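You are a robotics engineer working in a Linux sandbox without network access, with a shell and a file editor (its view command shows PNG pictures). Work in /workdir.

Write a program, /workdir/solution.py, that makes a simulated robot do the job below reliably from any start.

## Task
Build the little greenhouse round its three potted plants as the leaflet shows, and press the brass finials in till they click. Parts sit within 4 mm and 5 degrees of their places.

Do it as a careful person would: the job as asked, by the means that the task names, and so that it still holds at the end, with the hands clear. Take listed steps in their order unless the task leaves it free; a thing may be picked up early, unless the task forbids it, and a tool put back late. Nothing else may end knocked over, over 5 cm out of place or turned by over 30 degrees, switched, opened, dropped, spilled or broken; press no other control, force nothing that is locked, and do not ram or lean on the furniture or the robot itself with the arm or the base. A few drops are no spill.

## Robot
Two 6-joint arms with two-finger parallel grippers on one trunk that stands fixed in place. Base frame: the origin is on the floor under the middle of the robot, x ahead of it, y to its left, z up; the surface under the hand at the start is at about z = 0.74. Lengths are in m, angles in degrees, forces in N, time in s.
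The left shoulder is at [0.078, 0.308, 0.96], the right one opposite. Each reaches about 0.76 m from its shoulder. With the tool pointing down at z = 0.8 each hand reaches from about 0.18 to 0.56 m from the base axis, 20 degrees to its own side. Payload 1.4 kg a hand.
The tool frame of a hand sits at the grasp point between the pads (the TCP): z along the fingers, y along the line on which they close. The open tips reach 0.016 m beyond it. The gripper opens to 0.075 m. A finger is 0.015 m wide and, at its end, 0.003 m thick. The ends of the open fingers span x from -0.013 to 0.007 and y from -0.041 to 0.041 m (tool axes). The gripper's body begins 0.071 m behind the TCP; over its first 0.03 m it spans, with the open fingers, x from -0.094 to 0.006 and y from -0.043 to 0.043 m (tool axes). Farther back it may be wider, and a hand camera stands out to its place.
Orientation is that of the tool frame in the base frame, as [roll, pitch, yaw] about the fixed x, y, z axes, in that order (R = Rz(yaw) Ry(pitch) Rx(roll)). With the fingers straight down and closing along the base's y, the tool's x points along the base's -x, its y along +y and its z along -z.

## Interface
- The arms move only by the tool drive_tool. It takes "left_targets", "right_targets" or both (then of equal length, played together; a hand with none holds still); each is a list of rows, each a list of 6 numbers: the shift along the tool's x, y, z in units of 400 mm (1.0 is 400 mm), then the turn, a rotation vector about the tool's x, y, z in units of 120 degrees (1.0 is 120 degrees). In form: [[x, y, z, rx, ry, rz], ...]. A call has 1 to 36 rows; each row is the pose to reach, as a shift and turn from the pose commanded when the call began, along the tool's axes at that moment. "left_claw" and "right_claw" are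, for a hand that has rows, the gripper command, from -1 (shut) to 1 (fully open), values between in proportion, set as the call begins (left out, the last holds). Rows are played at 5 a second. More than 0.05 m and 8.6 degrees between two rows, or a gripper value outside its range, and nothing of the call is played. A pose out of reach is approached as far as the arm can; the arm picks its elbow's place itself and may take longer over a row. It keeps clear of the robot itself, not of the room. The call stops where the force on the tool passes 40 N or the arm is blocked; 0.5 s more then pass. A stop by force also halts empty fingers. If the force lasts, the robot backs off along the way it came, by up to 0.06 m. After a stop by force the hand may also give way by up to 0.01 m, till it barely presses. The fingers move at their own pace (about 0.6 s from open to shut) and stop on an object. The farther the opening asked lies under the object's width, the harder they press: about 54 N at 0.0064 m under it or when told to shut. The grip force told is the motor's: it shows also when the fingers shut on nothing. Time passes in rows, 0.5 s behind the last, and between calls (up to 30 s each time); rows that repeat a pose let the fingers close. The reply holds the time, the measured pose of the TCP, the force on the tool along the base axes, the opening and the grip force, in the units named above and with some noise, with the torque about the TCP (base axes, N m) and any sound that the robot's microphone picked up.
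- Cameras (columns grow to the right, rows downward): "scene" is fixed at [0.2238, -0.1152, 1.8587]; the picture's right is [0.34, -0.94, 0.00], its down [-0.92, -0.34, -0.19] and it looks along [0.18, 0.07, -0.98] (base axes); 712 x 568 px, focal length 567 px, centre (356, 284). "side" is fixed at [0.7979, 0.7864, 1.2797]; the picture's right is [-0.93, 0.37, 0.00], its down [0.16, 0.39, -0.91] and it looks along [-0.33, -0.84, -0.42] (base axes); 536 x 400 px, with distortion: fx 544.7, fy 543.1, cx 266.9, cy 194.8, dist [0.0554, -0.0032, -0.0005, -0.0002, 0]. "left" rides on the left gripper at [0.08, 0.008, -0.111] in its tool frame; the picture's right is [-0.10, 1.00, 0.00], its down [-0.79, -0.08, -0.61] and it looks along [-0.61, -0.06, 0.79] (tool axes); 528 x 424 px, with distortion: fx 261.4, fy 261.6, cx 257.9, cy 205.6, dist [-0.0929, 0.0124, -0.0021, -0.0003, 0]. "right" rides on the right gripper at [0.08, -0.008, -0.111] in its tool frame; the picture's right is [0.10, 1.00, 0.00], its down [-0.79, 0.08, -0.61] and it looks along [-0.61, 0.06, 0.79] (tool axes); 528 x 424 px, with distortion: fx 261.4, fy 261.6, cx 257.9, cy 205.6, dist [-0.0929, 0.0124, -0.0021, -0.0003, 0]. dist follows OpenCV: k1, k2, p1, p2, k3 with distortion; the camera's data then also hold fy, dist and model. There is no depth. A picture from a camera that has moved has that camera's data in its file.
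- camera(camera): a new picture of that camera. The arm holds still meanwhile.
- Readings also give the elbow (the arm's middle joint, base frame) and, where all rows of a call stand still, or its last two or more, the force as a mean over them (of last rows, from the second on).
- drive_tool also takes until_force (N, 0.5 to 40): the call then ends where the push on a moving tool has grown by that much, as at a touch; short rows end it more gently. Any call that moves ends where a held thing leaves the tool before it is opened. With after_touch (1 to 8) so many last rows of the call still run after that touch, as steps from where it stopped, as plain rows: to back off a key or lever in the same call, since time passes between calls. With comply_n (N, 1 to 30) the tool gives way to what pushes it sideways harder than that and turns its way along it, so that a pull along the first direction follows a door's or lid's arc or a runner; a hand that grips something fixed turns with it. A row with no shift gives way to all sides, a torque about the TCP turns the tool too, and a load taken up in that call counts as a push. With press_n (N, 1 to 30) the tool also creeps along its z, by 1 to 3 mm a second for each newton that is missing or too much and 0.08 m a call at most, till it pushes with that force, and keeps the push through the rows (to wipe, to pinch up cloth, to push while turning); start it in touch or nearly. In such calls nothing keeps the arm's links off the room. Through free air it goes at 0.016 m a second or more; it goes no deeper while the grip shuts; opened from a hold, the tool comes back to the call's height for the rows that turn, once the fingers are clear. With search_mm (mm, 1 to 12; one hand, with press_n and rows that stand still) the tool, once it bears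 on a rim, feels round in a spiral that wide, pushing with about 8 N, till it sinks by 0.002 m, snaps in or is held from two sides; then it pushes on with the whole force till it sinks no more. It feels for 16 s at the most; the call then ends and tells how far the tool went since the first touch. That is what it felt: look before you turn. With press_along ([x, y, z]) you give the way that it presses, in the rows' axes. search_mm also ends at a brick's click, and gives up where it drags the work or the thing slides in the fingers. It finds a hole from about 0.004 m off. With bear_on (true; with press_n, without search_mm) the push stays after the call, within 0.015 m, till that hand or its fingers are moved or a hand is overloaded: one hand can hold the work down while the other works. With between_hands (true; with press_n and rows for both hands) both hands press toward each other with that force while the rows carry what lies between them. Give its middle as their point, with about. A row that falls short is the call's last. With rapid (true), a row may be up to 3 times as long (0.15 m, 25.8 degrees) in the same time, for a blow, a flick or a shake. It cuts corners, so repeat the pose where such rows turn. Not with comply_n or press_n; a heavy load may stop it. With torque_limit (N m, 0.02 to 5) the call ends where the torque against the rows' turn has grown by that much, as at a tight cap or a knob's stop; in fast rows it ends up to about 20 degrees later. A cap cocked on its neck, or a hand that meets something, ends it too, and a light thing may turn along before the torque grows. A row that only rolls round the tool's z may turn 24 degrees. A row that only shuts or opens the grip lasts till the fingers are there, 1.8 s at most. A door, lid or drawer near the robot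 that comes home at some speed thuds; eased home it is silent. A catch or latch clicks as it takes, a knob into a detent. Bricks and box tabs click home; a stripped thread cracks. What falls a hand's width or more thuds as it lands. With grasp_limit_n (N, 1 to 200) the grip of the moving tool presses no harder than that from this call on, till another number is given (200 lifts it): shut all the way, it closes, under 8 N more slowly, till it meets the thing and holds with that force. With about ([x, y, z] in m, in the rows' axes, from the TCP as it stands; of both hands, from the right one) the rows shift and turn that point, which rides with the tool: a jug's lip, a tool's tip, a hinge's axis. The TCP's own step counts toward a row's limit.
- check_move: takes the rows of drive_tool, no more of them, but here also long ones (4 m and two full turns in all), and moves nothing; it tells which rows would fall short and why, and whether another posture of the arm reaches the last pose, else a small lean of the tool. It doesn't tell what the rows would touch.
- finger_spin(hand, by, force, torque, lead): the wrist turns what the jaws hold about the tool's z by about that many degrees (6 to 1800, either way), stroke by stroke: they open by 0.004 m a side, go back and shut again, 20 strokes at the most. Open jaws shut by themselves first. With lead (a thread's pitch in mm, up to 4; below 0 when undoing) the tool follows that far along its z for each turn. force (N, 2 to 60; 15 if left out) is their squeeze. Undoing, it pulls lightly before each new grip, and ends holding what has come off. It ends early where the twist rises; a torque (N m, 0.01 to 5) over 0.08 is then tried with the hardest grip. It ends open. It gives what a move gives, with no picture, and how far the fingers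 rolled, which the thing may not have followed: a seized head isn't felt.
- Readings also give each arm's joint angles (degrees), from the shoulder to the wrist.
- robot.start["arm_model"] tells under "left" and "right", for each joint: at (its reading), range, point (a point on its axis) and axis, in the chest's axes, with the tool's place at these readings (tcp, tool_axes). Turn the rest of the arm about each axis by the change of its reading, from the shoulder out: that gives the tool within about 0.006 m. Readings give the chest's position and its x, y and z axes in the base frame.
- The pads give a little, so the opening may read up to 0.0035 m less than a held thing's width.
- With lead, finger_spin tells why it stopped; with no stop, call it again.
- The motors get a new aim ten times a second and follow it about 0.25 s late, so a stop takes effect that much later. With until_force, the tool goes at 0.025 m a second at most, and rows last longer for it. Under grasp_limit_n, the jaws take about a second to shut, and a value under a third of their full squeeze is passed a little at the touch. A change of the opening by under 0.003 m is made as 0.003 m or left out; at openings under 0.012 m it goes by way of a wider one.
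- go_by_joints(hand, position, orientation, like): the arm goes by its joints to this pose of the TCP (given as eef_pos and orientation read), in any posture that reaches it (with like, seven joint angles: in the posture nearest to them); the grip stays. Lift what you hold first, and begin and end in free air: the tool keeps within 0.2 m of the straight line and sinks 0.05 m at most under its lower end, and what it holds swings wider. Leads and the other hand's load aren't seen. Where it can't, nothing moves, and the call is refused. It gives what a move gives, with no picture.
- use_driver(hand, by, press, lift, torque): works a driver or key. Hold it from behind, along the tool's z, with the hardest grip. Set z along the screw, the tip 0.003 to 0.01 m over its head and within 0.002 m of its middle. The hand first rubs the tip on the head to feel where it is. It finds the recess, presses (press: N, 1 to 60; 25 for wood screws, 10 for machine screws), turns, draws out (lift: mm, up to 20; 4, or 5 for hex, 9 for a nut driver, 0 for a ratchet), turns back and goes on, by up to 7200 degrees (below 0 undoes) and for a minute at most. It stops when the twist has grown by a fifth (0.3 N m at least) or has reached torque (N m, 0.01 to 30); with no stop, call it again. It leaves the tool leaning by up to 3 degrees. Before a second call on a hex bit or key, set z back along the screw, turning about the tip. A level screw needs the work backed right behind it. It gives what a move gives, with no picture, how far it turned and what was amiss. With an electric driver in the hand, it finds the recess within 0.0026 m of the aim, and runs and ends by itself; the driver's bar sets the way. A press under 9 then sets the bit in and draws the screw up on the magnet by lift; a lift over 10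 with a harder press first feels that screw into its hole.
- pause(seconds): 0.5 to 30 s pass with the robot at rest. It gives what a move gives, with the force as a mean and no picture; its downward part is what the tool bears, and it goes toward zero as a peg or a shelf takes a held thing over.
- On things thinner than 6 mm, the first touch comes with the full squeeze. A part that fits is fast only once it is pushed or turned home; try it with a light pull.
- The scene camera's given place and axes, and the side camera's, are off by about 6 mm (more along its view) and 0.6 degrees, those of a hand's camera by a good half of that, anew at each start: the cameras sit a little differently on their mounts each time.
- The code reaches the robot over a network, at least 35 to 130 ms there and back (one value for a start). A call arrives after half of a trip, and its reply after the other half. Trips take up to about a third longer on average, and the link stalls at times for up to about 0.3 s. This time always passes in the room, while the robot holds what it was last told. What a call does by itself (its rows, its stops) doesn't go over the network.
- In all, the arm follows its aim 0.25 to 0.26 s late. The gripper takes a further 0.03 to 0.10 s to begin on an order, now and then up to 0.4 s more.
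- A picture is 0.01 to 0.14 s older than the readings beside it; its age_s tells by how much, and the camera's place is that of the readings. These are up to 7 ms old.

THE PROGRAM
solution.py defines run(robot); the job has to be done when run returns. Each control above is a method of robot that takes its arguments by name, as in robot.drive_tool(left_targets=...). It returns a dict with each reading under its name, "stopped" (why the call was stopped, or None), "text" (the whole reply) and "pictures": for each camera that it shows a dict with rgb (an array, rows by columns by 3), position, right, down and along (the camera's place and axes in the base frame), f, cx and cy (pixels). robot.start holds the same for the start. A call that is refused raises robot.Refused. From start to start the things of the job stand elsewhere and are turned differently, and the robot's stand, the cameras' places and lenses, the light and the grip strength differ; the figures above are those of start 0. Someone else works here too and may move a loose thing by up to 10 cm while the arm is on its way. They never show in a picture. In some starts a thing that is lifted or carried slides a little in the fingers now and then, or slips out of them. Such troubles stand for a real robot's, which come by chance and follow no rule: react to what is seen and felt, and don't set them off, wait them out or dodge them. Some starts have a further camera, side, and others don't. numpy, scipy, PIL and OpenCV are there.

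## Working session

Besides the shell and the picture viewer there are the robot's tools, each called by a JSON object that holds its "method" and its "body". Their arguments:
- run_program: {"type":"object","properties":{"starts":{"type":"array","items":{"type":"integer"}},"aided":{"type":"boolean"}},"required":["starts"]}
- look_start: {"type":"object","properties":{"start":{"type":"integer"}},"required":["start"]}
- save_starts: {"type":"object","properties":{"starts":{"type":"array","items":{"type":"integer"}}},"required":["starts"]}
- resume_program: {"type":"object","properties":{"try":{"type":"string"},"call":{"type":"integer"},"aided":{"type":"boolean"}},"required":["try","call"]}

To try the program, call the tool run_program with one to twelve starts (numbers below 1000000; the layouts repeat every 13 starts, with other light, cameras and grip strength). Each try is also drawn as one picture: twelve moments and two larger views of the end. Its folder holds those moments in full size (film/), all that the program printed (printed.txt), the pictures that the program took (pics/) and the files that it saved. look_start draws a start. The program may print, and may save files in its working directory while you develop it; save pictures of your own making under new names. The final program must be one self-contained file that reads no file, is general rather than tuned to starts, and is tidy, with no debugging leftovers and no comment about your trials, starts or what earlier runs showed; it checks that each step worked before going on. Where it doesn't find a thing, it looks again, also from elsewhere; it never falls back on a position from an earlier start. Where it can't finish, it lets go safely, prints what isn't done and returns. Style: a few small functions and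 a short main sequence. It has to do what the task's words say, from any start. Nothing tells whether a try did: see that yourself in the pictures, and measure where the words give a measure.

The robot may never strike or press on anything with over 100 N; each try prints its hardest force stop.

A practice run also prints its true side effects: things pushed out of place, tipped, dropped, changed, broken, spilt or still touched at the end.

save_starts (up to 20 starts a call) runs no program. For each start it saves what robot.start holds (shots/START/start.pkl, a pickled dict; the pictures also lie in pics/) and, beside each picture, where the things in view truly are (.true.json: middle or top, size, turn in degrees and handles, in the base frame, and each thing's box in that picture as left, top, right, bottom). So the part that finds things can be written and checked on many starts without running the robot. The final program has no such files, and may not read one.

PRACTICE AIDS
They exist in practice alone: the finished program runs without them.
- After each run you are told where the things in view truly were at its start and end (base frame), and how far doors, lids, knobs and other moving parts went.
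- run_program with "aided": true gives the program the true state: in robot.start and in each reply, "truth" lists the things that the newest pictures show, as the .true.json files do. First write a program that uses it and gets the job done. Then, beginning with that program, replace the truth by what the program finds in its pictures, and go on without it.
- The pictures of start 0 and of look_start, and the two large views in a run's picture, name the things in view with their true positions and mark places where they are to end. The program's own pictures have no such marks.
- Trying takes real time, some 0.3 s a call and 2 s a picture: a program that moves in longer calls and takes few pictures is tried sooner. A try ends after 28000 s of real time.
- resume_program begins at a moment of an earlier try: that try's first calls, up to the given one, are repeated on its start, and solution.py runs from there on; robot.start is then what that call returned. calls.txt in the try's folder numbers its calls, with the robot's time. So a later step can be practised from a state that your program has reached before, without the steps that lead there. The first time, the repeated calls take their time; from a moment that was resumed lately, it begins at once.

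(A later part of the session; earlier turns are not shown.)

```bash
cd /workdir; sed -n 291,560p src/h_work.py; cat src/i_main.py
```

```text
def hand_over(shop, arm, plan, grip):
    """Pass the held part to the other hand."""
    part, other = arm.held, shop.other(arm)
    offer, approach = meeting(shop, arm, plan, grip)
    shop.go(arm, offer)
    shop.go(other, approach, grip.opening()[0])
    part.unsettle(2.5, 3.5)
    shop.look([other, arm], part)
    reach_round(shop, other, part, grip, -other.body.pose[:3, 2], [other, arm])
    if not shut(shop, other, grip):
        raise Trouble(f"the {other.hand} hand has missed the {part.name}")
    opening, arm.held = min(part.width + 0.016, OPEN), None
    attach(other, part, grip)
    arm.grip(opening)
    arm.line(arm.body.pose @ pose(-0.05 * Z))
    shop.park(arm)


def clamps(ridge, finial):
    """Grips on the ridge with one finger under its end and the other over the finial that stands in it, and the way out."""
    end = np.sign(apply(inv(ridge.pose), finial.middle())[0, 1])
    yaw, dip, flip = np.array(list(itertools.product(np.arange(0, 360, 7.5), (4, 8, 12, 17), (-90, 90)))).T
    R = turn(Z, yaw) @ turn(Y, 90 + dip) @ turn(Z, flip)
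    edge = 1 / np.maximum(np.abs(np.cos(np.radians(yaw))) / 6, np.abs(np.sin(np.radians(yaw))) / 9)
    square = np.degrees(edge / 44)  # the dip at which the lower pad, on the ridge's edge, faces the finial's tip
    poses = pose(mm(0, 76.5 * end, 21.5), R) @ pose(np.outer(0.004 - TIP[0, 2] + dip / 10000, Z))
    ways = unit(end * Y - poses[:, :3, 2] * (1, 1, 0)) @ ridge.pose[:3, :3].T
    return Grips(poses, np.full(len(R), 0.045), ((dip - 0.8 * square) / 6) ** 2), ways


def clinch(shop, finial):
    """Press a finial home between the fingers. A push from above alone would tip the ridge, whose end overhangs."""
    ridge = next(p for p in shop.parts if p.name == "ridge")
    grips, ways = clamps(ridge, finial)
    passage = [ways * distance for distance in (0, 0.012, STANDOFF, 0.05)]
    costs = np.array([ease_along(arm, ridge.pose @ grips.poses, passage, grips.opening(), shop.standing(), np.zeros(len(grips)))
                      for arm in shop.arms]) + grips.costs
    if not np.isfinite(costs.min()):
        raise Trouble("neither hand can press the finial")
    side, i = np.unravel_index(costs.argmin(), costs.shape)
    arm, grip, way = shop.arms[side], grips[i], ways[i]
    shop.go(arm, arm.ik(pose(0.05 * way) @ ridge.pose @ grip.poses[0]), grip.opening()[0])
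    shop.look([arm], ridge)
    try:
        reach_round(shop, arm, ridge, grip, way, [arm])
        arm.relax()
        before = arm.body.pose
        for force in (30, 200):
            if not clicked(shop, finial):
                arm.grip(0.0, force)
        if height_left(arm, before, PADS) > 0.0008 or not clicked(shop, finial):
            arm.push(5, PADS)
        arm.relax()
        arm.grip(grip.opening()[0])
    finally:
        arm.line(pose(0.05 * way) @ ridge.pose @ grip.poses[0], 0.007)
    shop.jolt(1.5)
    if not clicked(shop, finial):
        if not shop.look([arm], finial):
            shop.forget(finial)
        raise Trouble("the finial has not clicked")


# ---------------------------------------------------------------- sliding the mat, so that the arms reach the far side of the kit

# A rack by which the mat is drawn, the point about which it then swings, and how near the rack may come to the robot.
HANDLE, PIVOT, NEAREST = mm(-105, 200, 2.5), mm(-35, -515, 0), 0.32


def lay_aside(shop):
    """Lay on the mat what a hand holds. True if both hands are empty already."""
    if not (arm := shop.holder()):
        return True
    set_down(shop, arm, Plan(shop, arm.held, np.eye(4), 0).refuge(arm))


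def handle_grip(shop, arm, goal):
    """The tool pose on the mat with which the fingers straddle the handle best, both here and with the mat at the goal."""
    yaw, lean = np.array(list(itertools.product((90, -90), (0, -12, 12)))).T
    poses = pose(HANDLE, turn(Z, yaw) @ turn(Y, 180 + lean)) @ pose(-TIP[0])
    costs = ease_along(arm, shop.mat.pose @ poses, [0.002 * Z, 0.03 * Z, 0.06 * Z], 0.036, shop.standing(), np.zeros(len(poses)))
    costs += ease_along(arm, goal @ poses, [0 * Z, 0.06 * Z], 0.036, [], np.zeros(len(poses))) + np.abs(lean) / 24
    if not np.isfinite(costs.min()):
        raise Trouble("the mat can't be taken by its rack")
    return poses[costs.argmin()]


def drag(arm, goal):
    """Bring a hand that draws a load to a pose in short strokes, leaning into them more till the load yields."""
    start, force = arm.body.pose, 6
    way = arm.misses(goal, TIP)[0] * (1, 1, 0)
    gone = lambda: -arm.misses(start, TIP)[0] @ unit(way)
    while (before := gone()) < norm(way) - 0.003 and force < 27:
        stroke = min(0.012, norm(way) - before)
        T = start @ nudge(twist_of(inv(start) @ goal) * (before + stroke) / norm(way))
        arm.line(T, 0.004, False, arm.torques(force * unit(way), TIP))
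        force += 2 * (gone() - before < stroke / 2) - (gone() - before > stroke + 0.003)


def lies_at(shop, goal):
    return norm(apply(goal, HANDLE) - apply(shop.mat.pose, HANDLE))[0] < 0.012


def slide(shop, goal):
    """Have one go at sliding the mat to a pose."""
    arm = shop.arms[0]
    grip = handle_grip(shop, arm, goal)
    T = shop.mat.pose @ grip
    shop.go(arm, arm.ik(raised(T, 0.06)), 0.036)
    try:
        for height in (0.025, 0.012, 0):
            shop.look([arm])
            arm.line(raised(T, height))
            arm.settle(raised(T, height), PADS, (0.002, 0.002 if height else 0.0012, 0.035))
        arm.grip(0.0)
        if not 0.015 < arm.opening < 0.022:
            raise Trouble("the fingers have missed the rack")
        held = inv(arm.body.pose) @ shop.mat.pose
        try:
            drag(arm, goal @ grip)
            arm.relax()
        finally:
            (x, y, _), (ahead, aside, _) = apply(arm.body.pose @ held, HANDLE)[0], (arm.body.pose @ held)[:3, 0]
            shop.mat.put(None, pose((x, y, MAT_TOP), turn(Z, np.degrees(np.arctan2(aside, ahead)))) @ pose(-HANDLE * (1, 1, 0)))
    finally:
        arm.grip(0.036)
        arm.line(raised(arm.body.pose, 0.06))


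def stands(shop):
    """The mat's pose as it lay at first, and drawn near."""
    home = pose(-0.003 * X) @ shop.room.pose
    swing = np.degrees(max(apply(home, HANDLE)[0, 0] - NEAREST, 0) / (HANDLE - PIVOT)[1])
    return home, home @ pose(PIVOT, turn(Z, swing)) @ pose(-PIVOT)


def move_mat(shop, goal):
    """Get the mat to a pose. Parts that it would sweep off the table are lifted onto it first."""
    def advance():
        if not lay_aside(shop):
            return False
        take_stock(shop)
        if lies_at(shop, goal):
            return True
        beside = [p for p in shop.parts if p.parent is shop.mat and margin(apply(p.local, p.shape.middle))[0] < 0.01]
        if beside and goal[0, 3] < shop.mat.pose[0, 3]:
            pick(shop, *Plan(shop, beside[0], np.eye(4), 0).easiest_grip())
        else:
            slide(shop, goal)

    return lies_at(shop, goal) or persist(shop, advance, 24)


# ---------------------------------------------------------------- the steps of the leaflet

def persist(shop, work, tries):
    """Repeat some work, whatever goes wrong in it, till it says that it is done."""
    for arm in shop.arms:
        arm.shunned.clear()
    for _ in range(tries):
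        try:
            if work():
                return True
        except (Trouble, ValueError, IndexError) as trouble:
            print(f"A setback: {trouble}.")
            for arm in shop.arms:
                arm.shunned.append(arm.body.pose)
    return False


def pick(shop, cost, part, *first):
    if shop.holder():
        raise Trouble("a hand is not free")
    if not np.isfinite(cost):
        shop.forget(part)
        raise Trouble(f"no grip on the {part.name} will do")
    take(shop, part, *first)


class Step:
    """A step of the leaflet: a part of some name is to go to a place on the base."""

    def __init__(self, shop, name, place, depth):
        self.shop, self.name, self.place, self.depth = shop, name, place, depth / 1000
        self.searches = self.slides = 0

    def plan(self, part):
        return Plan(self.shop, part, self.place, self.depth)

    def best_pick(self):
        return min((self.plan(part).first_grip() for part in spare(self.shop, self.name)), key=lambda first: first[0])

    def best_stand(self):
        """Where the mat should lie: near for the posts and panes, and later where it is unless the step gets much easier."""
        mat, (home, near) = self.shop.mat, stands(self.shop)
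        if self.name in POTS or self.name in ("post", "wide", "narrow"):
            return mat.local if self.name in POTS else near
        here, there, cost = mat.local, home if lies_at(self.shop, near) else near, self.best_pick()[0]
        if cost < SLIDING:
            return here
        mat.local = there
        try:
            return there if self.best_pick()[0] + SLIDING < cost else here
        finally:
            mat.local = here

    def fetch(self):
        shop = self.shop
        take_stock(shop, self.name)
        if not spare(shop, self.name):
            self.searches += 1
            raise (Trouble if self.searches < 3 else GivingUp)(f"no {self.name} is in sight")
        if self.sitting():
            return
        if self.slides < 2 and not lies_at(shop, stand := self.best_stand()):
            self.slides += 1
            move_mat(shop, stand)
        pick(shop, *self.best_pick())

    def carry_on(self, arm):
        """Take the held part one stage nearer to its place."""
        plan = self.plan(arm.held)
        _, what, how = plan.onward(arm, held_grip(arm))[0]
        if what == "place":
            set_in_place(self.shop, arm, self.depth, *how)
        elif what == "pass":
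            hand_over(self.shop, arm, plan, how)
        elif what or not arm.held.kind.slots:
            set_down(self.shop, arm, how if what else plan.refuge(arm))
        else:
            raise Trouble(f"no way on is found for the {self.name} pane")

    def sitting(self):
        """The part that has been seen to sit at the place, if there is one, and which way round it does."""
        for part, goal in itertools.product(spare(self.shop, self.name), self.place @ KINDS[self.name].turns):
            weights = (0.6, 0.6, 1) if part.kind.slots else 1  # a pane leans with the posts
            off = norm((apply(part.local, part.shape.corners) - apply(goal, part.shape.corners)) * weights).max()
            if part.parent is self.shop.base and off < (0.008 if self.name == "finial" else 0.0036):
                return part, goal

    def advance(self):
        """Do the next thing that is called for. True once the part is built in."""
        if arm := self.shop.holder():
            self.carry_on(arm) if arm.held.name == self.name else lay_aside(self.shop)
        elif not self.sitting():
            self.fetch()
        if not self.sitting():
            return False
        part, goal = self.sitting()
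        if self.name == "finial" and not clicked(self.shop, part):
            clinch(self.shop, part)
        part.home = goal
        return True

    def do(self):
        self.shop.berths[len(RACKED):], self.shop.heard = [(self.name, self.shop.base, self.place)], ""
        if not persist(self.shop, self.advance, 24):
            raise GivingUp(f"the {self.name} can't be built in")


def stand_down(shop):
    """Lay down whatever is still held, put the mat back, and take the hands away."""
    if persist(shop, lambda: lay_aside(shop), 5) and not move_mat(shop, stands(shop)[0]):
        print("The mat is not back at its place.")
    persist(shop, lambda: shop.clear_away() or True, 4)


def run(robot):
    shop, left = Shop(robot), list(STEPS)
    try:
        survey(shop)
        while left:
            Step(shop, *left[0]).do()
            left.pop(0)
    except (Trouble, GivingUp) as reason:
        print(f"Stopped: {reason}.")
    finally:
        stand_down(shop)
        print(f"Not built in: {', '.join(step[0] for step in left)}." if left else "The greenhouse is built.")
```

```bash
cd /workdir; cat src/f_plan.py
```

```text
# ---------------------------------------------------------------- choosing grips

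PASSING, PARKING, SLIDING = 5.0, 3.0, 5.0


class Grips:
    """Tool poses in a part's frame, each with the width between the pads and a cost, and how much wider the fingers come."""

    def __init__(self, poses, widths, costs, spread=0.018):
        self.poses, self.widths, self.costs, self.spread = poses, widths, costs, spread

    def __getitem__(self, which):
        which = np.atleast_1d(which)
        return Grips(self.poses[which], self.widths[which], self.costs[which], self.spread)

    def __len__(self):
        return len(self.poses)

    def times(self, count):
        return self[np.tile(np.arange(len(self)), count)]

    def turned(self, turns):
        more = self.times(len(turns))
        more.poses = (turns[:, None] @ self.poses).reshape(-1, 4, 4)
        return more

    def opening(self):
        return np.minimum(self.widths + self.spread, OPEN)


def grips_of(kind):
    """Every pinch of a kind from all round its closing axis, where the fingers keep off the part."""
    poses, widths, costs = [], [], []
    for (point, axis, width, bite, cost), s in itertools.product(kind.pinches, BOTH):
        ahead = -X if axis[2] else -Z
        R = np.c_[np.cross(s * axis, ahead), s * axis, ahead] @ turn(Y, np.arange(-180, 180, 7.5))
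        poses += list(pose(mm(*point), R) @ pose(mm(0, 0, bite - 16)))
        widths, costs = widths + [width / 1000] * len(R), costs + [cost] * len(R)
    grips = Grips(np.array(poses), np.array(widths), np.array(costs), kind.spread)
    balls = hand_balls(grips.poses, grips.widths + 0.008)
    deep = (np.arange(balls.shape[1]) >= 2 * len(FINGER_BALLS))
    part = [Body("part", kind.shape)]
    return grips[(clearance(balls[:, ~deep], part) > 0.002) & (clearance(balls[:, deep], part) > 0.008)]


def best_few(costs, count):
    order = np.argsort(costs)[:count]
    return order[np.isfinite(costs[order])]


def ease(arm, T, opening, bodies):
    """A cost for each tool pose that grows near the ends of the joints' ranges and near the bodies; infinite beyond."""
    q, costs = arm.ik(T), np.full(len(T), np.inf)
    left = arm.room(q)
    ok = np.flatnonzero(left > 3)
    if len(ok):
        balls, own = arm.balls(q[ok], np.broadcast_to(opening, len(T))[ok])
        gap = 1000 * np.minimum(clearance(balls, bodies, 0.01), own)
        tight = (np.maximum(8 - gap, 0) / 4) ** 2 + 1.5 * np.maximum(2 - gap, 0)
        cramped = (np.maximum(10 - left[ok], 0) / 5) ** 2 + (np.maximum(np.degrees(np.abs(q[ok, 4])) - 45, 0) / 16) ** 2
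        cramped += (np.maximum(-42 - np.degrees(q[ok, 2]), 0) / 12) ** 2
        skyward = 4 * np.maximum(T[ok, 2, :3] @ arm.eye.local[:3, 2] + 0.3, 0)
        costs[ok] = np.where(gap > -2, tight + cramped + skyward + arm.qualms(T[ok]), np.inf)
    return costs


def ease_along(arm, T, shifts, opening, bodies, costs):
    """The worst ease on a passage, for the poses whose cost so far is finite."""
    costs, opening = costs.copy(), np.broadcast_to(opening, len(T))
    for shift in shifts:
        ok = np.isfinite(costs)
        costs[ok] = np.maximum(costs[ok], ease(arm, pose(np.broadcast_to(shift, (len(T), 3))[ok]) @ T[ok], opening[ok], bodies))
    return costs


def ease_to_leave(arm, T, opening, bodies, costs, up=Z):
    """The best way for open fingers to come and go: backward, upward or between. Gives costs and ways."""
    ways = [unit(k * up - (1 - k) * T[:, :3, 2] + 1e-6) for k in (0.5, 1, 0)]
    tries = np.array([ease_along(arm, T, [way * STANDOFF * k for k in (1, 0.3, 0.65)], opening, bodies, costs) + 0.05 * i
                      for i, way in enumerate(ways)])
    return tries.min(0), np.array(ways)[tries.argmin(0), np.arange(len(T))]


class Plan:
    """How a part gets to its place: straight from a grip, by way of the other hand, or by way of a new spot on the mat."""

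    def __init__(self, shop, part, place, depth):
        self.shop, self.part, self.kind, self.place, self.depth = shop, part, part.kind, place, depth
        self.goals = place @ self.kind.turns
        self.bodies, self.grips, self.memo = shop.standing(but=part), grips_of(part.kind), {}

    def remembered(self, key, work):
        if key not in self.memo:
            self.memo[key] = work()
        return self.memo[key]

    def placing(self, arm, grips):
        """Cost of setting the part from each grip, with the best (turn of the goal, height of release) for it."""
        choices = list(itertools.product(self.goals, self.kind.drops))
        T = np.concatenate([pose(drop * Z) @ self.shop.base.pose @ goal @ grips.poses for goal, drop in choices])
        drops, opening = np.repeat([drop for _, drop in choices], len(grips)), np.tile(grips.widths, len(choices))
        rises = [(share * (self.depth + 0.015 - drops))[:, None] * Z for share in (1, 0.5, 0.15)]
        costs = ease(arm, T, opening + 0.011, self.bodies)
        costs = ease_along(arm, T, rises, opening, self.bodies, costs)
        costs = ease_to_leave(arm, T, opening + 0.011, self.bodies + [Body("goal", self.kind.shape, self.shop.base, self.place)], costs)[0]
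        ok = np.isfinite(costs)
        q = arm.ik(pose((self.depth - drops[ok])[:, None] * Z) @ T[ok])
        stretch = np.maximum(-28 - np.degrees(q[:, 2]), 0) / 13
        costs[ok] += 4 * np.abs(jacobian(arm.hand, q)[:, 2, 3:]).sum(1) + stretch ** 2 + 80 * drops[ok] + (1 + T[ok, 2, 2]) / 2
        costs = costs.reshape(len(choices), -1)
        seen = apply(inv(grips.poses @ arm.eye.local), self.kind.feet)
        unseen = np.any(np.abs(seen[..., :2]) > seen[..., 2:] * (0.9, 0.62), -1).mean(1)
        return costs.min(0) + grips.costs + unseen, [choices[i] for i in costs.argmin(0)]

    def picking(self, arm, grips, where):
        """Cost of taking each grip on the part where it lies, and the way to come in."""
        T = pose(0.003 * Z) @ where @ grips.poses
        small = self.name == "finial"  # the fingers may straddle it off-centre
        opening = grips.opening() - 0.008 * small
        bodies = self.bodies + [Body("part", self.kind.shape, None, where)] * (where.ndim == 2 and not small)
        costs = np.where(np.abs(T[:, 2, 1]) > 0.1, 3 if where.ndim == 2 and np.abs(where[2, :3]).max() < 0.995 else np.inf, 0.0)
        costs = ease_along(arm, T, [0 * Z, 0.03 * Z], opening, bodies, costs)
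        return ease_to_leave(arm, T, opening, bodies, costs)

    def worth(self, arm, passes):
        """The grips from which an arm does best, with that many passes allowed, and their costs."""
        def work():
            if passes:
                grips = self.grips[self.shop.random.permutation(len(self.grips))[:90]]
                costs = self.passing(arm, grips, passes)[0] + grips.costs
            else:
                grips, costs = self.grips, self.placing(arm, self.grips)[0]
            best = best_few(costs + self.shop.random.uniform(0, 1.5, len(costs)) * (costs > costs.min()), 36)
            return grips[best], costs[best]
        return self.remembered((arm.hand, passes), work)

    def meetings(self, arm, count):
        """Random poses of a hand in the room in front of the robot, with its joints far from their ends."""
        random = self.shop.random
        R = rot(unit(random.normal(size=(6 * count, 3))) * random.uniform(0, np.pi, (6 * count, 1))) @ turn(Y, 130)
        T = pose(random.uniform((0.25, -0.15, 0.93), (0.5, 0.2, 1.12), (6 * count, 3)), R)
        return T[arm.room(arm.ik(T)) > 15]

    def passing(self, arm, grips, passes):
        """Cost of going on from each grip by passing the part to the other hand, and that hand's grip."""
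        other = self.shop.other(arm)
        takes, values = self.worth(other, passes - 1)
        takes, values = takes.turned(self.kind.turns), np.tile(values, len(self.kind.turns))
        meetings = self.remembered(arm.hand, lambda: self.meetings(arm, 200))
        costs, chosen = np.full(len(grips), np.inf), [None] * len(grips)
        for i in range(len(grips) if len(takes) else 0):
            relative = inv(grips.poses[i]) @ takes.poses
            gaps = clearance(hand_balls(relative, takes.opening()), hand_bodies(grips.widths[i] + 0.014), 0.035)
            totals = np.where(gaps > 0.016, values + PASSING + 100 * (0.035 - gaps), np.inf)
            for k in best_few(totals, 6):
                if np.sum(other.room(other.ik(meetings @ relative[k])) > 10) > 2:
                    costs[i], chosen[i] = totals[k], takes[k]
                    break
        return costs, chosen

    def free_spots(self, attitude, most):
        """Random poses of the part on the mat, in this attitude, that keep well away from all else."""
        random, count, shape = self.shop.random, 2500, self.kind.shape
        middle = np.c_[random.uniform((-0.19, -0.37), (0.1, 0.33), (count, 2)), np.full(count, ((shape.middle - shape.corners) @ attitude[2]).max())]
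        spots = pose(middle, turn(Z, random.uniform(0, 360, count)) @ attitude) @ pose(-shape.middle)
        spots = self.shop.mat.pose @ spots[(margin(apply(spots, self.kind.balls[:, :3])).min(1) > 0) & (margin(middle) > 0.035)]
        return spots[clearance(carried(pose(0.02 * Z) @ spots, self.kind.balls * (1, 1, 1, 0) + (0, 0, 0, 0.018)), self.bodies) > 0][:most]

    def refuge(self, arm):
        """Where to lay the held part when it can't be built in: at rest if the grip allows, else as low as it goes."""
        leans = [turn(Y, lean) @ self.kind.rests[0] @ T[:3, :3] for lean in range(0, 91, 15) for T in self.kind.turns[::max(1, len(self.kind.turns) // 4)]]
        for spots in (self.free_spots(attitude, 300) for attitude in leans):
            costs = ease(arm, pose(0.003 * Z) @ spots @ inv(self.part.local), self.part.width + 0.011, self.bodies)
            if np.isfinite(costs).any():
                return spots[(costs - 25 * clearance(carried(spots, self.kind.balls), [self.shop.base], 0.08)).argmin()]
        raise Trouble(f"there is no room to lay the {self.name} down")

    def spots(self):
        """Free spots on the mat from which the part can go straight to its place, and their costs."""
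        spots = self.free_spots(self.kind.rests[0], 80)
        costs = np.full(len(spots), np.inf)
        for arm in self.shop.arms:
            grips, values = self.worth(arm, 0)
            grips, values = grips.turned(self.kind.turns), np.tile(values, len(self.kind.turns))
            if len(grips) and len(spots):
                picks = self.picking(arm, grips.times(len(spots)), np.repeat(spots, len(grips), 0))[0]
                costs = np.minimum(costs, (picks.reshape(len(spots), -1) + values).min(1))
        best = best_few(costs, 16)
        return spots[best], costs[best]

    def parking(self, arm, grips):
        """Cost of going on from each grip by setting the part down elsewhere, and where."""
        spots, values = self.remembered("spots", self.spots) if self.name in LOOSE else ([], [])
        if not len(spots):
            return np.full(len(grips), np.inf), [None] * len(grips)
        spots, values = (spots[:, None] @ self.kind.turns).reshape(-1, 4, 4), np.repeat(values, len(self.kind.turns))
        costs = self.picking(arm, grips.times(len(spots)), np.repeat(spots, len(grips), 0))[0].reshape(len(spots), -1) + values[:, None]
        return costs.min(0) + PARKING, spots[costs.argmin(0)]

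    @property
    def name(self):
        return self.part.name

    def least(self):
        return min(self.worth(arm, 0)[1].min(initial=np.inf) for arm in self.shop.arms)

    def onward(self, arm, grips):
        """For each grip the cheapest way on, as (cost, what to do, how). Dearer ways are worked out only if needed."""
        ways = (("place", 0, lambda: self.placing(arm, grips)), ("park", PARKING, lambda: self.parking(arm, grips)),
                ("pass", PASSING, lambda: self.passing(arm, grips, 1)), ("pass", 2 * PASSING, lambda: self.passing(arm, grips, 2)))
        best = [(np.inf, None, None)] * len(grips)
        for what, least, work in ways:
            if min(b[0] for b in best) > least + self.least() + 1 or not least:
                costs, hows = work()
                best = [(c, what, how) if c < b[0] else b for c, how, b in zip(costs + (what != "place") * grips.costs / 2, hows, best)]
        return best

    def pickings(self):
        """All grips on the part as it lies, and for each arm their costs and ways in."""
        grips = self.grips.turned(self.kind.turns)
        return grips, [(arm, *self.picking(arm, grips, self.part.pose)) for arm in self.shop.arms]

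    def easiest_grip(self):
        """Like first_grip, for a part that is only to be laid down elsewhere."""
        grips, options = self.pickings()
        found = [(costs[i] + grips.costs[i], arm, grips[i], ways[i]) for arm, costs, ways in options for i in best_few(costs + grips.costs, 1)]
        cost, *first = min(found, key=lambda f: f[0], default=(np.inf,))
        return cost, self.part, *first

    def first_grip(self):
        """The cost of this plan, the part, and the arm, the grip and the way in with which to take the part up."""
        (grips, options), found = self.pickings(), []
        for arm, costs, ways in options:
            totals = costs + np.tile(self.placing(arm, self.grips)[0], len(self.kind.turns))
            found += [(totals[i], arm, grips[i], ways[i]) for i in best_few(totals, 1)]
        for arm, costs, ways in options:
            some = best_few(costs + grips.costs + self.shop.random.uniform(0, 1.5, len(costs)), 40)
            if len(some) and min([f[0] for f in found], default=np.inf) > self.least() + PARKING + costs.min():
                found += [(costs[i] + on[0], arm, grips[i], ways[i]) for i, on in zip(some, self.onward(arm, grips[some]))]
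        cost, *first = min(found, key=lambda f: f[0], default=(np.inf,))
        return cost, self.part, *first
```

```bash
cd /workdir; cat src/d_arm.py; cat dev/harness.py
```

```text
# ---------------------------------------------------------------- an arm: where it truly is, and moving it against its friction

class Errors:
    """A Kalman filter for how an arm differs from its readings: where it stands, and several terms for each joint."""

    # Degrees for: offset, play, a remainder that holds only nearby, sag, and waves along the joint's range.
    SPREAD = np.radians([2.0, 0.07, 0.25, 0.5, 0.4, 0.4, 0.15, 0.15])
    PLAY, NEARBY = 1, 2

    def __init__(self, hand):
        self.hand = hand
        self.mean = np.zeros(6 + 6 * len(self.SPREAD))
        self.joints = self.mean[6:].reshape(6, -1)
        self.joints[:, self.PLAY] = np.radians(-0.14)
        self.cov = np.diag(np.r_[mm(8, 8, 3), np.radians([0.1, 0.1, 0.6]), np.tile(self.SPREAD, 6)] ** 2)

    @property
    def stand(self):
        return nudge(self.mean[:6])

    def terms(self, q, strain=0.0):
        one = np.ones_like(q)
        lever = jacobian(self.hand, q)[..., 2, :] / 0.5
        return np.stack([one, one * strain, one, lever, np.sin(q), np.cos(q), np.sin(3 * q), np.cos(3 * q)], -1)

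    def offset(self, q, strain=0.0):
        return (self.terms(q, strain) * self.joints).sum(-1)

    def travel(self, change):
        """The nearby remainder fades as the joints move on."""
        keep = np.exp(-norm(change) / np.radians(40)) * 0.99
        nearby = np.arange(6 + self.NEARBY, len(self.mean), len(self.SPREAD))
        self.mean[nearby] *= keep
        self.cov[nearby] *= keep
        self.cov[:, nearby] *= keep
        self.cov[nearby, nearby] += (1 - keep ** 2) * self.SPREAD[self.NEARBY] ** 2

    def slopes(self, q, strain):
        """The tool's shift and turn, in its own axes, for each unknown."""
        T = fk(self.hand, q)
        stand = np.block([[np.eye(3), np.cross(np.eye(3), T[:3, 3]).T], [np.zeros((3, 3)), np.eye(3)]])
        joints = (jacobian(self.hand, q)[..., None] * self.terms(q, strain)).reshape(6, -1)
        return np.kron(np.eye(2), T[:3, :3].T) @ np.c_[stand, joints]

    def learn(self, slopes, before, after, twist):
        gain = self.cov @ slopes.T @ np.linalg.inv(before)
        self.mean += gain @ twist
        self.cov -= gain @ (before - after) @ gain.T


def worst(miss):
    """The largest of the misses sideways, in height and in turn."""
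    return max(norm(miss[:-1, :2].ravel()), norm(miss[:-1, 2]), norm(miss[-1]))


class Arm:
    """Joint angles here are those of the links, as well as they are known; aims are what the motors are told."""

    STIFFNESS = np.array([80, 80, 80, 10, 10, 10.0])

    def __init__(self, shop, hand):
        self.shop, self.hand, self.errors = shop, hand, Errors(hand)
        self.body, *self.fingers = hand_bodies()
        self.links = {k: Body("link", shape) for k, shape in LINKS.items()}
        self.bodies = [self.body] + self.fingers + list(self.links.values())
        self.eye = Body("eye", None, self.body, MOUNTS[hand])
        self.lag = np.radians([[0.5, 1.4, 1.1, 1.0, 0.75, 0.7]] * 2)
        self.strain = np.zeros(6)
        self.held = self.reading = self.aim = None
        self.shunned = []

    def read(self, reply):
        q = np.radians(np.delete(reply[self.hand + "_joint angles"], 2) - JOINT_ZERO) * JOINT_SIGNS[self.hand]
        J = jacobian(self.hand, q)[:3]
        q = q + J.T @ np.linalg.solve(J @ J.T + 0.012 * np.eye(3), reply[self.hand + "_eef_pos"] - fk(self.hand, q)[:3, 3])
        if self.reading is None:
            self.reading = self.aim = q
        self.errors.travel(q - self.reading)
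        self.strain = np.clip(self.strain + (q - self.reading) / np.radians(0.13), -1, 1)
        self.reading, self.opening = q, reply[self.hand + "_opening"]
        self.force = np.array(reply[self.hand + "_force"])
        self.update()

    def update(self):
        self.q = self.reading + self.errors.offset(self.reading, self.strain)
        self.show(self.q)

    def show(self, q):
        """Put the arm's bodies at these joint angles."""
        frames = self.frames(q)
        self.body.put(None, frames[-1])
        for k, link in self.links.items():
            link.put(None, frames[k])
        for s, finger in zip(BOTH, self.fingers):
            finger.put(self.body, pose(s * self.opening / 2 * Y))

    def frames(self, q):
        stand = self.errors.stand
        return [stand @ T for T in chain(self.hand, q)]

    def ik(self, T):
        return ik(self.hand, inv(self.errors.stand) @ T)

    def room(self, q):
        return np.minimum(room(q - self.errors.joints[:, 0]), np.degrees(q[..., 2] - LOW[2]) + 2)

    def balls(self, q, opening):
        """Balls that fill the hand and the links, and how far the hand keeps from its own arm and from where the robot
        would stop it for the sake of its trunk."""
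        frames = self.frames(q)
        hand = hand_balls(frames[-1], opening)
        links = np.concatenate([carried(frames[k], balls) for k, balls in LINK_BALLS.items()], -2)
        own = (norm(links[..., :3] - hand[..., -1:, :3]) - links[..., 3] - hand[..., -1:, 3]).min(-1)
        close = frames[-1][..., 0, 3] < 0.38
        if close.any():
            as_read = hand_balls(fk(self.hand, self.motors(q[close])), np.broadcast_to(opening, close.shape)[close])
            own[close] = np.minimum(own[close], clearance(as_read, [self.shop.trunk], 0.05) - 0.014)
        return np.concatenate([hand, links[..., 1:, :]], -2), own

    def qualms(self, T):
        """A cost for tool poses near those at which something has gone wrong."""
        return sum(1.5 * np.exp(-(norm(T[:, :3, 3] - bad[:3, 3]) / 0.06) ** 2 - norm(rotvec(inv(bad) @ T) / 0.5) ** 2) for bad in self.shunned)

    def hop(self, aim):
        """Give the motors an aim close by. Going by joints stirs the other joints less than a row does. False if refused."""
        T = fk(self.hand, aim)
        angles = Rotation.from_matrix(T[:3, :3]).as_euler("xyz", degrees=True)
        like = np.insert(np.degrees(aim) * JOINT_SIGNS[self.hand] + JOINT_ZERO, 2, 0)
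        try:
            self.shop.call("go_by_joints", hand=self.hand, position=T[:3, 3].tolist(), orientation=angles.tolist(), like=like.tolist())
        except Trouble:
            return False
        self.aim = aim
        self.shop.check_holds()
        return True

    def sync(self):
        """Make the aim known by sending the arm to where it is."""
        self.hop(self.reading)

    def play(self, aims, opening=None, **options):
        """Send the motors through these aims, a row each. False if the robot stopped on the way."""
        rows, last = [], self.aim
        for aim in np.clip(aims, LOW, HIGH):
            T = fk(self.hand, np.linspace(last, aim, 5))
            steps = 4 * twist_of(inv(T[:-1]) @ T[1:])
            count = int(max(norm(steps[:, :3]).max() / 0.046, norm(steps[:, 3:]).max() / np.radians(7.9))) + 1
            rows += list(np.linspace(last, aim, count + 1)[1:])
            last = aim
        if opening is not None:
            options[self.hand + "_claw"] = float(np.clip(2 * opening / OPEN - 1, -1, 1))
        for some in np.array_split(np.array(rows), (len(rows) + 35) // 36):
            twists = twist_of(inv(fk(self.hand, self.aim)) @ fk(self.hand, some)) / np.repeat([0.4, np.radians(120)], 3)
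            stopped = self.shop.call("drive_tool", **{self.hand + "_targets": twists.tolist()}, **options)["stopped"]
            self.aim = self.reading if stopped else some[-1]
            if stopped:
                self.sync()
            self.shop.check_holds()
            if stopped:
                return False
        return True

    def motors(self, q):
        return q - self.errors.offset(q - self.errors.joints[:, 0])

    def slack(self):
        return self.aim - self.motors(self.q)

    def lead(self, lean):
        """How far the aims must be ahead for the joints to move up (lean 1), move down (-1), or rest with the least strain (0)."""
        return (self.lag[0] * (lean + 1) + self.lag[1] * (lean - 1)) / 2

    def aims_for(self, path):
        """Aims that lead each joint by its lag in the way it is going."""
        lean, leans = np.zeros(6), []
        for step in np.diff(np.vstack([self.q, path]), axis=0):
            lean = np.clip(lean + step / np.radians(0.03), -1, 1)
            leans.append(lean)
        return self.motors(path) + self.lead(np.array(leans)), lean

    def follow(self, path, opening=None, free=True, torques=0.0):
        """Go along joint angles. In free air, learn from the end of the move how far each joint lags."""
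        aims, lean = self.aims_for(np.vstack([path, path[-1]]))
        done = self.play(aims + torques / self.STIFFNESS, opening)
        if done and free:
            for lag, s in zip(self.lag, (1, -1)):
                lag += 0.6 * (lean == s) * np.clip(s * self.slack() - lag, -0.01, 0.01)
            self.lag = np.clip(self.lag, np.radians(0.1), np.radians(3.5))
        return done

    def travel(self, corners, opening=None):
        """Make a long move. The robot may fall a little short of its rows on the way, so the aim is made known anew."""
        path = self.paced(corners)
        for some in np.array_split(path, (len(path) + 31) // 32):
            done = self.follow(some, opening) and np.abs(self.q - some[-1]).max() < np.radians(12)
            self.sync()
            if not done:
                break
        return done

    def paced(self, corners, pace=0.04):
        """Rows along straight joint moves through the corners, slower at each of them."""
        rows = []
        for start, end in zip(corners, corners[1:]):
            T = fk(self.hand, np.linspace(start, end, 12))
            steps = twist_of(inv(T[:-1]) @ T[1:])
            way = max(norm(steps[:, :3]).sum(), 0.32 * norm(steps[:, 3:]).sum(), 0.25 * np.abs(end - start).max(), 1e-6)
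            done = 0.0
            while done < way:
                done += min(pace, 0.012 + 0.8 * done, 0.008 + 0.5 * (way - done))
                rows.append(start + min(done / way, 1) * (end - start))
        return np.array(rows)

    def straight(self, T, pace):
        """Joint angles along a straight move of the tool."""
        start = self.body.pose
        twist = twist_of(inv(start) @ T)
        count = int(max(norm(twist[:3]), 0.3 * norm(twist[3:])) / pace) + 1
        return self.ik(start @ nudge(np.linspace(0, 1, count + 1)[1:, None] * twist))

    def line(self, T, pace=0.01, free=True, torques=0.0):
        path = self.straight(T, pace)
        if np.abs(np.diff(np.vstack([self.q, path]), axis=0)).max() > np.radians(30):
            raise Trouble(f"the {self.hand} arm can't go straight there")
        return self.follow(path, None, free, torques)

    def grip(self, opening, force=200):
        return self.play([self.aim] * (2 if force > 60 else 6), opening, grasp_limit_n=force)

    def relax(self):
        """Ease the joints till their friction alone holds them, so that nothing springs when the fingers let go."""
        eased = self.motors(self.q) + np.clip(self.slack(), 0.7 * self.lead(-1), 0.7 * self.lead(1))
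        if np.abs(eased - self.aim).max() > np.radians(0.2) and not self.hop(eased):
            self.play([eased])

    def ghost(self, T):
        """Bodies that stand for the arm with its tool at another pose."""
        self.show(self.ik(T))
        bodies = [Body(b.name, b.shape, None, b.pose) for b in self.bodies]
        self.show(self.q)
        return bodies

    def misses(self, T, points):
        """How far points of the tool frame have to go yet for the tool to be at a pose."""
        return apply(T, points) - apply(self.body.pose, points)

    def over(self, T, height):
        """The tool pose from which the shoulder alone lowers the tool to a pose."""
        q = self.ik(T)
        return self.frames(q + height / jacobian(self.hand, q)[2, 1] * np.eye(6)[1])[-1]

    def dip(self, depth):
        """Lower the tool by the shoulder alone: the other joints stay stuck, so the tool keeps its line."""
        steps = np.linspace(0, depth, int(abs(depth) / 0.003) + 2)[1:, None]
        return self.follow(self.q - steps / jacobian(self.hand, self.q)[2, 1] * np.eye(6)[1], free=False)

    def amiss(self, T, points, within):
        """How far the tool is off a pose, and how each joint changes that, in units of what is allowed sideways, in height
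        and in turn. Sideways counts what a dip would leave."""
        here, J = self.body.pose, jacobian(self.hand, self.q)
        moves = J[:3].T + np.cross(J[3:].T, (apply(here, points) - here[:3, 3])[:, None])
        down = moves[:, 1].mean(0)
        W = (np.eye(3) - np.outer(Z, down * (1, 1, 0) / down[2])) / np.array([within[0], within[0], within[1]]) / np.sqrt(len(points))
        return (np.vstack([self.misses(T, points) @ W, rotvec(T @ inv(here)) / within[2]]),
                np.concatenate([(moves @ W).transpose(0, 2, 1), J[None, 3:] / within[2]]))

    def settle(self, T, points, within, tries=14):
        """Bring the tool to a pose. Every joint that is moved sticks and slips a little, so each try moves only those
        that are needed."""
        for _ in range(tries):
            miss, A = self.amiss(T, points, within)
            if worst(miss) < 1:
                return True
            scatter = np.radians([0.06, 0.15, 0.1, 0.12, 0.16, 0.22] + np.array([0, 0.12, 0.3, 0.12, 0, 0]) / np.cos(min(self.q[2] - 0.24, 0)))
            options = []
            for used in itertools.product((0, 1), repeat=6):
                B = (A * used).reshape(-1, 6)
                step = np.linalg.solve(B.T @ B + 100 * np.eye(6), B.T @ miss.ravel())
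                left = miss - A @ step
                options.append((np.sum(left ** 2) + np.sum((B * scatter) ** 2) + 1e3 * max(worst(left) - 0.8, 0), list(step)))
            if not self.follow(self.q + np.array(min(options)[1])[None]):
                break
        return False

    def torques(self, forces, points):
        """What the joints bear when points of the tool frame exert these forces."""
        lever = apply(self.body.pose, points).mean(0) - self.body.pose[:3, 3]
        return np.concatenate([forces, np.cross(lever, forces)], -1) @ jacobian(self.hand, self.q)

    def push(self, force, points, sway=0.0):
        """Bear down on points of the tool frame by the give of the joints, swaying once round by a share of the force."""
        ring = turn(Z, np.arange(0, 450, 45)) @ X * sway * force
        torques = self.torques(np.vstack([np.outer([0.3, 0.6, 1], -force * Z), ring[:len(ring) * bool(sway)] - force * Z, -force * Z]), points)
        return self.play(self.motors(self.q) + torques / self.STIFFNESS + self.lead(np.clip(torques / 0.15, -1, 1)))
# ---- development harness
import pickle, time, os, traceback, json
np.set_printoptions(precision=1, suppress=True, linewidth=200)
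CFG = json.load(open('/workdir/dev/cfg.json'))
class Rec:
    def __init__(s, robot): s.r, s.n, s.start, s.t, s.log, s.Refused = robot, 0, robot.start, 0, [], robot.Refused
    def __getattr__(s, name):
        def f(**k):
            r = getattr(s.r, name)(**k); s.n += 1; s.t = r.get('time', s.t)
            if name == 'camera': s.last = r
            else: s.log.append((s.n, name, k, {a: b for a, b in r.items() if a != 'pictures'}))
            if r.get('stopped') or r.get('heard'): say('REPLY', name, r.get('stopped'), r.get('heard'))
            return r
        return f
LOG = open('log.txt', 'w') if __name__ not in ('__main__', 'x') else None
def say(*a):
    import re
    s = re.sub(r'np\.(float64|int64)\(([^)]*)\)', r'\2', ' '.join([f'[{REC.n}]'] + [str(x) for x in a])).replace('array', '')
    if LOG: print(s, file=LOG, flush=True)
    if not s.split('] ', 1)[1].startswith(('  ', 'clinch', 'slide', 'move_', 'take', 'set_', 'hand_', 'DONE', '===', 'peer', 'REPLY drive_tool None snap')): _print(s[:150], flush=True)
_print = print
def print(*a, **k):
    if REC and not k:
        say(*a); e = __import__('sys').exc_info()[1]
        if e is not None and not isinstance(e, (Trouble, GivingUp)): say('BUG', traceback.format_exc()[-600:]); _print(traceback.format_exc()[-600:])
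    else: _print(*a, **k)
def snapshot(shop):
    par = lambda p: 'mat' if p.parent is shop.mat else 'base' if p.parent is shop.base else [a.body for a in shop.arms].index(p.parent)
    return pickle.dumps(dict(room=shop.room.local, n=REC.n if REC else 0, mat=shop.mat.local, base=(shop.base.local, shop.base.doubt), strains=[a.strain for a in shop.arms], over=shop.overhead.local, mirages=shop.mirages, random=shop.random,
        parts=[(p.name, par(p), {k: v for k, v in vars(p).items() if k not in ('parent', 'shape', 'kind')}) for p in shop.parts],
        arms=[(a.errors.mean, a.errors.cov, a.eye.local, a.lag, a.reading, a.aim, a.opening) for a in shop.arms]))
def restore(shop, blob):
    d = pickle.loads(blob); shop.mat.put(None, d['mat']); shop.room.put(None, d.get('room', d['mat'])); shop.overhead = Body('scene', None, None, d['over']); shop.mirages = d['mirages']; shop.random = d['random']; shop.parts = []
    for a, (m, c, e, lag, a.reading, a.aim, a.opening) in zip(shop.arms, d['arms']):
        a.errors.mean[:] = m; a.errors.cov = c; a.eye.put(a.body, e); a.lag = lag; a.held = None; a.update()
    for n, par, v in d['parts']:
        if v['home'] is not None: par = 'base'
        p = Part(n, getattr(shop, par) if par in ('mat', 'base') else shop.arms[par].body, np.eye(4), None); vars(p).update(v); shop.parts.append(p)
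        if par not in ('mat', 'base'): shop.arms[par].held = p
    if 'base' in d:
        shop.base.put(shop.mat, *d['base'])
        for a, a.strain in zip(shop.arms, d['strains']): a.update()
    return d['n']
def overlay(view, bodies, scene, s=2):
    im = cv2.resize(np.clip(view.raw[..., ::-1], 0, 255).astype(np.uint8), None, fx=s, fy=s, interpolation=cv2.INTER_CUBIC)
    for o in outlines([view], bodies, scene, 4):
        for u in o.pixels(): cv2.circle(im, tuple(((u + .5) * s * 16 - 8).astype(int)), 4 * s, (255, 0, 255), -1, cv2.LINE_AA, 4)
    return im
U = np.array([1000] * 3 + [57.3] * 3)
def based(T0, T1): return np.r_[T1[:3, 3] - T0[:3, 3], rotvec(T1 @ inv(T0))] * U
REC = None
def instrument():
    look0, view0 = Shop.look, Shop.view
    def view(self, arm):
        v = view0(self, arm); v.pic = REC.last['pictures'][arm.hand]; v.raw = v.pic['rgb']; self.views.append(v); return v
    def look(self, arms, wanted=None):
        self.views = []; blob = snapshot(self); A = [a.body.pose for a in arms]; P = wanted.local if wanted else None; B = self.base.local
        ok = look0(self, arms, wanted); sc = self.everything()
        say('  look', *[f'{a.hand[0]}{"LOST" * v.lost} {based(T, a.body.pose)}' for a, T, v in zip(arms, A, self.views)], f'{wanted.name} {wanted.shown:.2f} {twist_of(inv(P) @ wanted.local) * U} sd {np.sqrt(np.diag(wanted.doubt)) * U}' if wanted else '', *(['BASE', twist_of(self.base.local)[[0, 1, 5]] * U[[0, 1, 5]]] if norm(based(B, self.base.local)) > 0.5 else []))
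        if CFG.get('pics', 1):
            pickle.dump((blob, [a.hand for a in arms], self.parts.index(wanted) if wanted else None, [{**v.pic, 'rgb': cv2.imencode('.png', v.raw)[1]} for v in self.views]), open(f'look{REC.n:04d}.pkl', 'wb'))
            cv2.imwrite(f'look{REC.n:04d}.jpg', np.hstack([overlay(v, [self.mat, self.base] + self.parts, sc)[:600] for v in self.views]))
        return ok
    Shop.look, Shop.view = look, view
    def wrap(name, note):
        f0 = globals()[name]
        def f(*a, **k):
            if note and note(*a): say(name, note(*a))
            return f0(*a, **k)
        globals()[name] = f
    tilt = lambda T: np.degrees(np.arccos(np.clip(-T[2, 2], -1, 1))).round()
    wrap('take', lambda shop, part, arm, grip, way: (part.name, arm.hand, 'at', part.local[:3, 3] * 1000, 'tilt', tilt(part.pose @ grip.poses[0]), 'w', grip.widths[0] * 1000, grip.poses[0, :3, 3] * 1000))
    wrap('set_in_place', lambda shop, arm, depth, goal, drop: (arm.hand, 'opening', round(arm.opening * 1000, 1), 'tilt', tilt(goal @ inv(arm.held.local)), 'drop', drop))
    wrap('hand_over', lambda shop, arm, plan, grip: arm.hand); wrap('set_down', lambda shop, arm, spot: (arm.hand, spot[:3, 3] * 1000))
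    wrap('peer', lambda shop, spot: (missing(shop), spot[:2] * 1000) if missing(shop) else None)
    wrap('clinch', lambda shop, finial: (finial.local[:3, 3] * 1000,))
    wrap('move_mat', lambda shop, goal: (based(shop.mat.pose, goal),)); wrap('slide', lambda shop, goal: ('mat at', based(shop.room.pose, shop.mat.pose)[[0, 1, 5]], 'handle left', (apply(goal, HANDLE) - apply(shop.mat.pose, HANDLE))[0] * 1000))
    pick0 = pick
    def pick1(shop, cost, *a): say('  pick cost %.1f' % cost); return pick0(shop, cost, *a)
    grip0 = Arm.grip
    def grip1(arm, opening, force=200):
        T = arm.body.pose; ok = grip0(arm, opening, force)
        if opening == 0: say('  grip', force, 'op %.1f' % (arm.opening * 1000), based(T, arm.body.pose), 'q', np.degrees(arm.q).round())
        return ok
    globals()['pick'] = pick1; Arm.grip = grip1
    line0 = Arm.line
    def line(arm, T, pace=0.01, free=True, torques=0.0):
        B = arm.body.pose; ok = line0(arm, T, pace, free, torques)
        if np.any(torques): say('  stroke', arm.hand[0], based(B, arm.body.pose), 'left', based(arm.body.pose, T)[:3], 'F', arm.force)
        return ok
    Arm.line = line
    refind0 = refind
    def refind1(body, *a):
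        B = body.local; refind0(body, *a)
        if body.local is not B: say('  refind', body.name, based(B, body.local))
    globals()['refind'] = refind1
    search0, blur0, stock0 = search, Shop.blur, take_stock
    def search1(shop, view, least):
        blob = snapshot(shop); names = missing(shop); F = search0(shop, view, least)
        if names:
            say('  search', view.eye.name, names, [(p.name, round(float(m), 2), (p.local[:3, 3] * 1000).round().tolist()) for m, p in F])
            pic = list(REC.last['pictures'].values())[0]; pickle.dump((blob, view.eye.name, {**pic, 'rgb': cv2.imencode('.png', pic['rgb'])[1]}), open(f'search{REC.n:04d}.pkl', 'wb'))
        return F
    def blur(shop, *a):
        t = time.process_time(); b = blur0(shop, *a); say('  blur', (np.sort(b)[[0, len(b) // 2, -1]] * 1000).round(2).tolist(), '%.1fs' % (time.process_time() - t)); return b
    def stock(shop, name=None):
        stock0(shop, name); say('  stock', ' '.join('%s %.2f' % (p.name[:2], p.plain) for p in shop.parts if p.home is None and p.name in LOOSE))
    globals().update(search=search1, take_stock=stock); Shop.blur = blur
    sink0, settle0 = sink, Arm.settle
    def sink1(arm, T, feet, *a, **k):
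        n = REC.n; ok = sink0(arm, T, feet, *a, **k); say('  sink', ok, REC.n - n, (arm.misses(T, feet)[[0, -1][:len(feet)]] * 1000).round(1).tolist(), 'F', arm.force); return ok
    def settle1(arm, T, feet, *a):
        n = REC.n; ok = settle0(arm, T, feet, *a); say('  settle', ok, REC.n - n, (arm.misses(T, feet).mean(0) * 1000), based(arm.body.pose, T)[3:], 'n %.1f' % worst(arm.amiss(T, feet, a[0])[0]), 'bend %.0f' % (np.degrees(arm.q[2]) + 76)); return ok
    dip0, push0 = Arm.dip, Arm.push
    def dip(arm, d):
        T = arm.body.pose; ok = dip0(arm, d); say('  dip %.1f' % (d * 1000), based(T, arm.body.pose)[:3], 'F', arm.force); return ok
    def push(arm, f, *a):
        T = arm.body.pose; ok = push0(arm, f, *a); say('  push', f, based(T, arm.body.pose), 'F', arm.force, 'op %.1f' % (arm.opening * 1000)); return ok
    Arm.dip, Arm.push = dip, push; globals().update(settle0=settle0, dip0=dip0)
    globals()['sink'] = sink1; Arm.settle = settle1
run0, survey0, do0 = run, survey, Step.do
def survey(shop):
    shop.views = []; globals()['SHOP'] = shop
    if REC.start['time'] > 0:
        import glob
        ds = [(f, pickle.load(open(f, 'rb'))) for f in sorted(glob.glob('/workdir/runs/*/step*.pkl'), reverse=True)]
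        f, d = min(ds, key=lambda x: round(sum(norm(r[4] - a.reading) for r, a in zip(x[1]['arms'], shop.arms)), 2))
        print('resume', f); REC.n = restore(shop, pickle.dumps(d)); CFG['first'] = int(f.split('step')[-1][:2])
    else:
        survey0(shop)
        for a in shop.arms: say('  ', a.hand, 'offsets', np.degrees(a.errors.offset(a.reading)), 'stand', a.errors.mean[:6] * U, 'lag', np.degrees(a.lag).ravel())
    if CFG.get('extra'): globals().update(shop=shop); exec(open(CFG['extra']).read(), globals()); raise GivingUp('extra')
def do(step):
    i = next(i for i, s in enumerate(STEPS) if s[1] is step.place); shop = step.shop
    if i < CFG.get('first', 0) or i in CFG.get('skip', ()): return
    open(f'step{i:02d}_{REC.n}.pkl', 'wb').write(snapshot(shop)); say(f'=== {i} {step.name} t={REC.t:.0f} real={time.time() - T00:.0f}')
    if i >= CFG.get('until', 99): raise GivingUp('until')
    do0(step)
    p = [p for p in shop.parts if p.home is not None and norm(p.home[:3, 3] - step.place[:3, 3]) < 1e-4][0]; say('DONE', step.name, based(p.home, p.local))
Step.do = do
def run(robot):
    global REC, T00
    REC = Rec(robot); instrument(); T00 = time.time()
    try: run0(REC)
    except Exception: traceback.print_exc(file=__import__('sys').stdout)
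    finally: say('END', f't={REC.t:.0f} real={time.time() - T00:.0f}', 'mat', based(SHOP.room.pose, SHOP.mat.pose)[[0, 1, 5]]); pickle.dump(REC.log, open('log.pkl', 'wb'))
```

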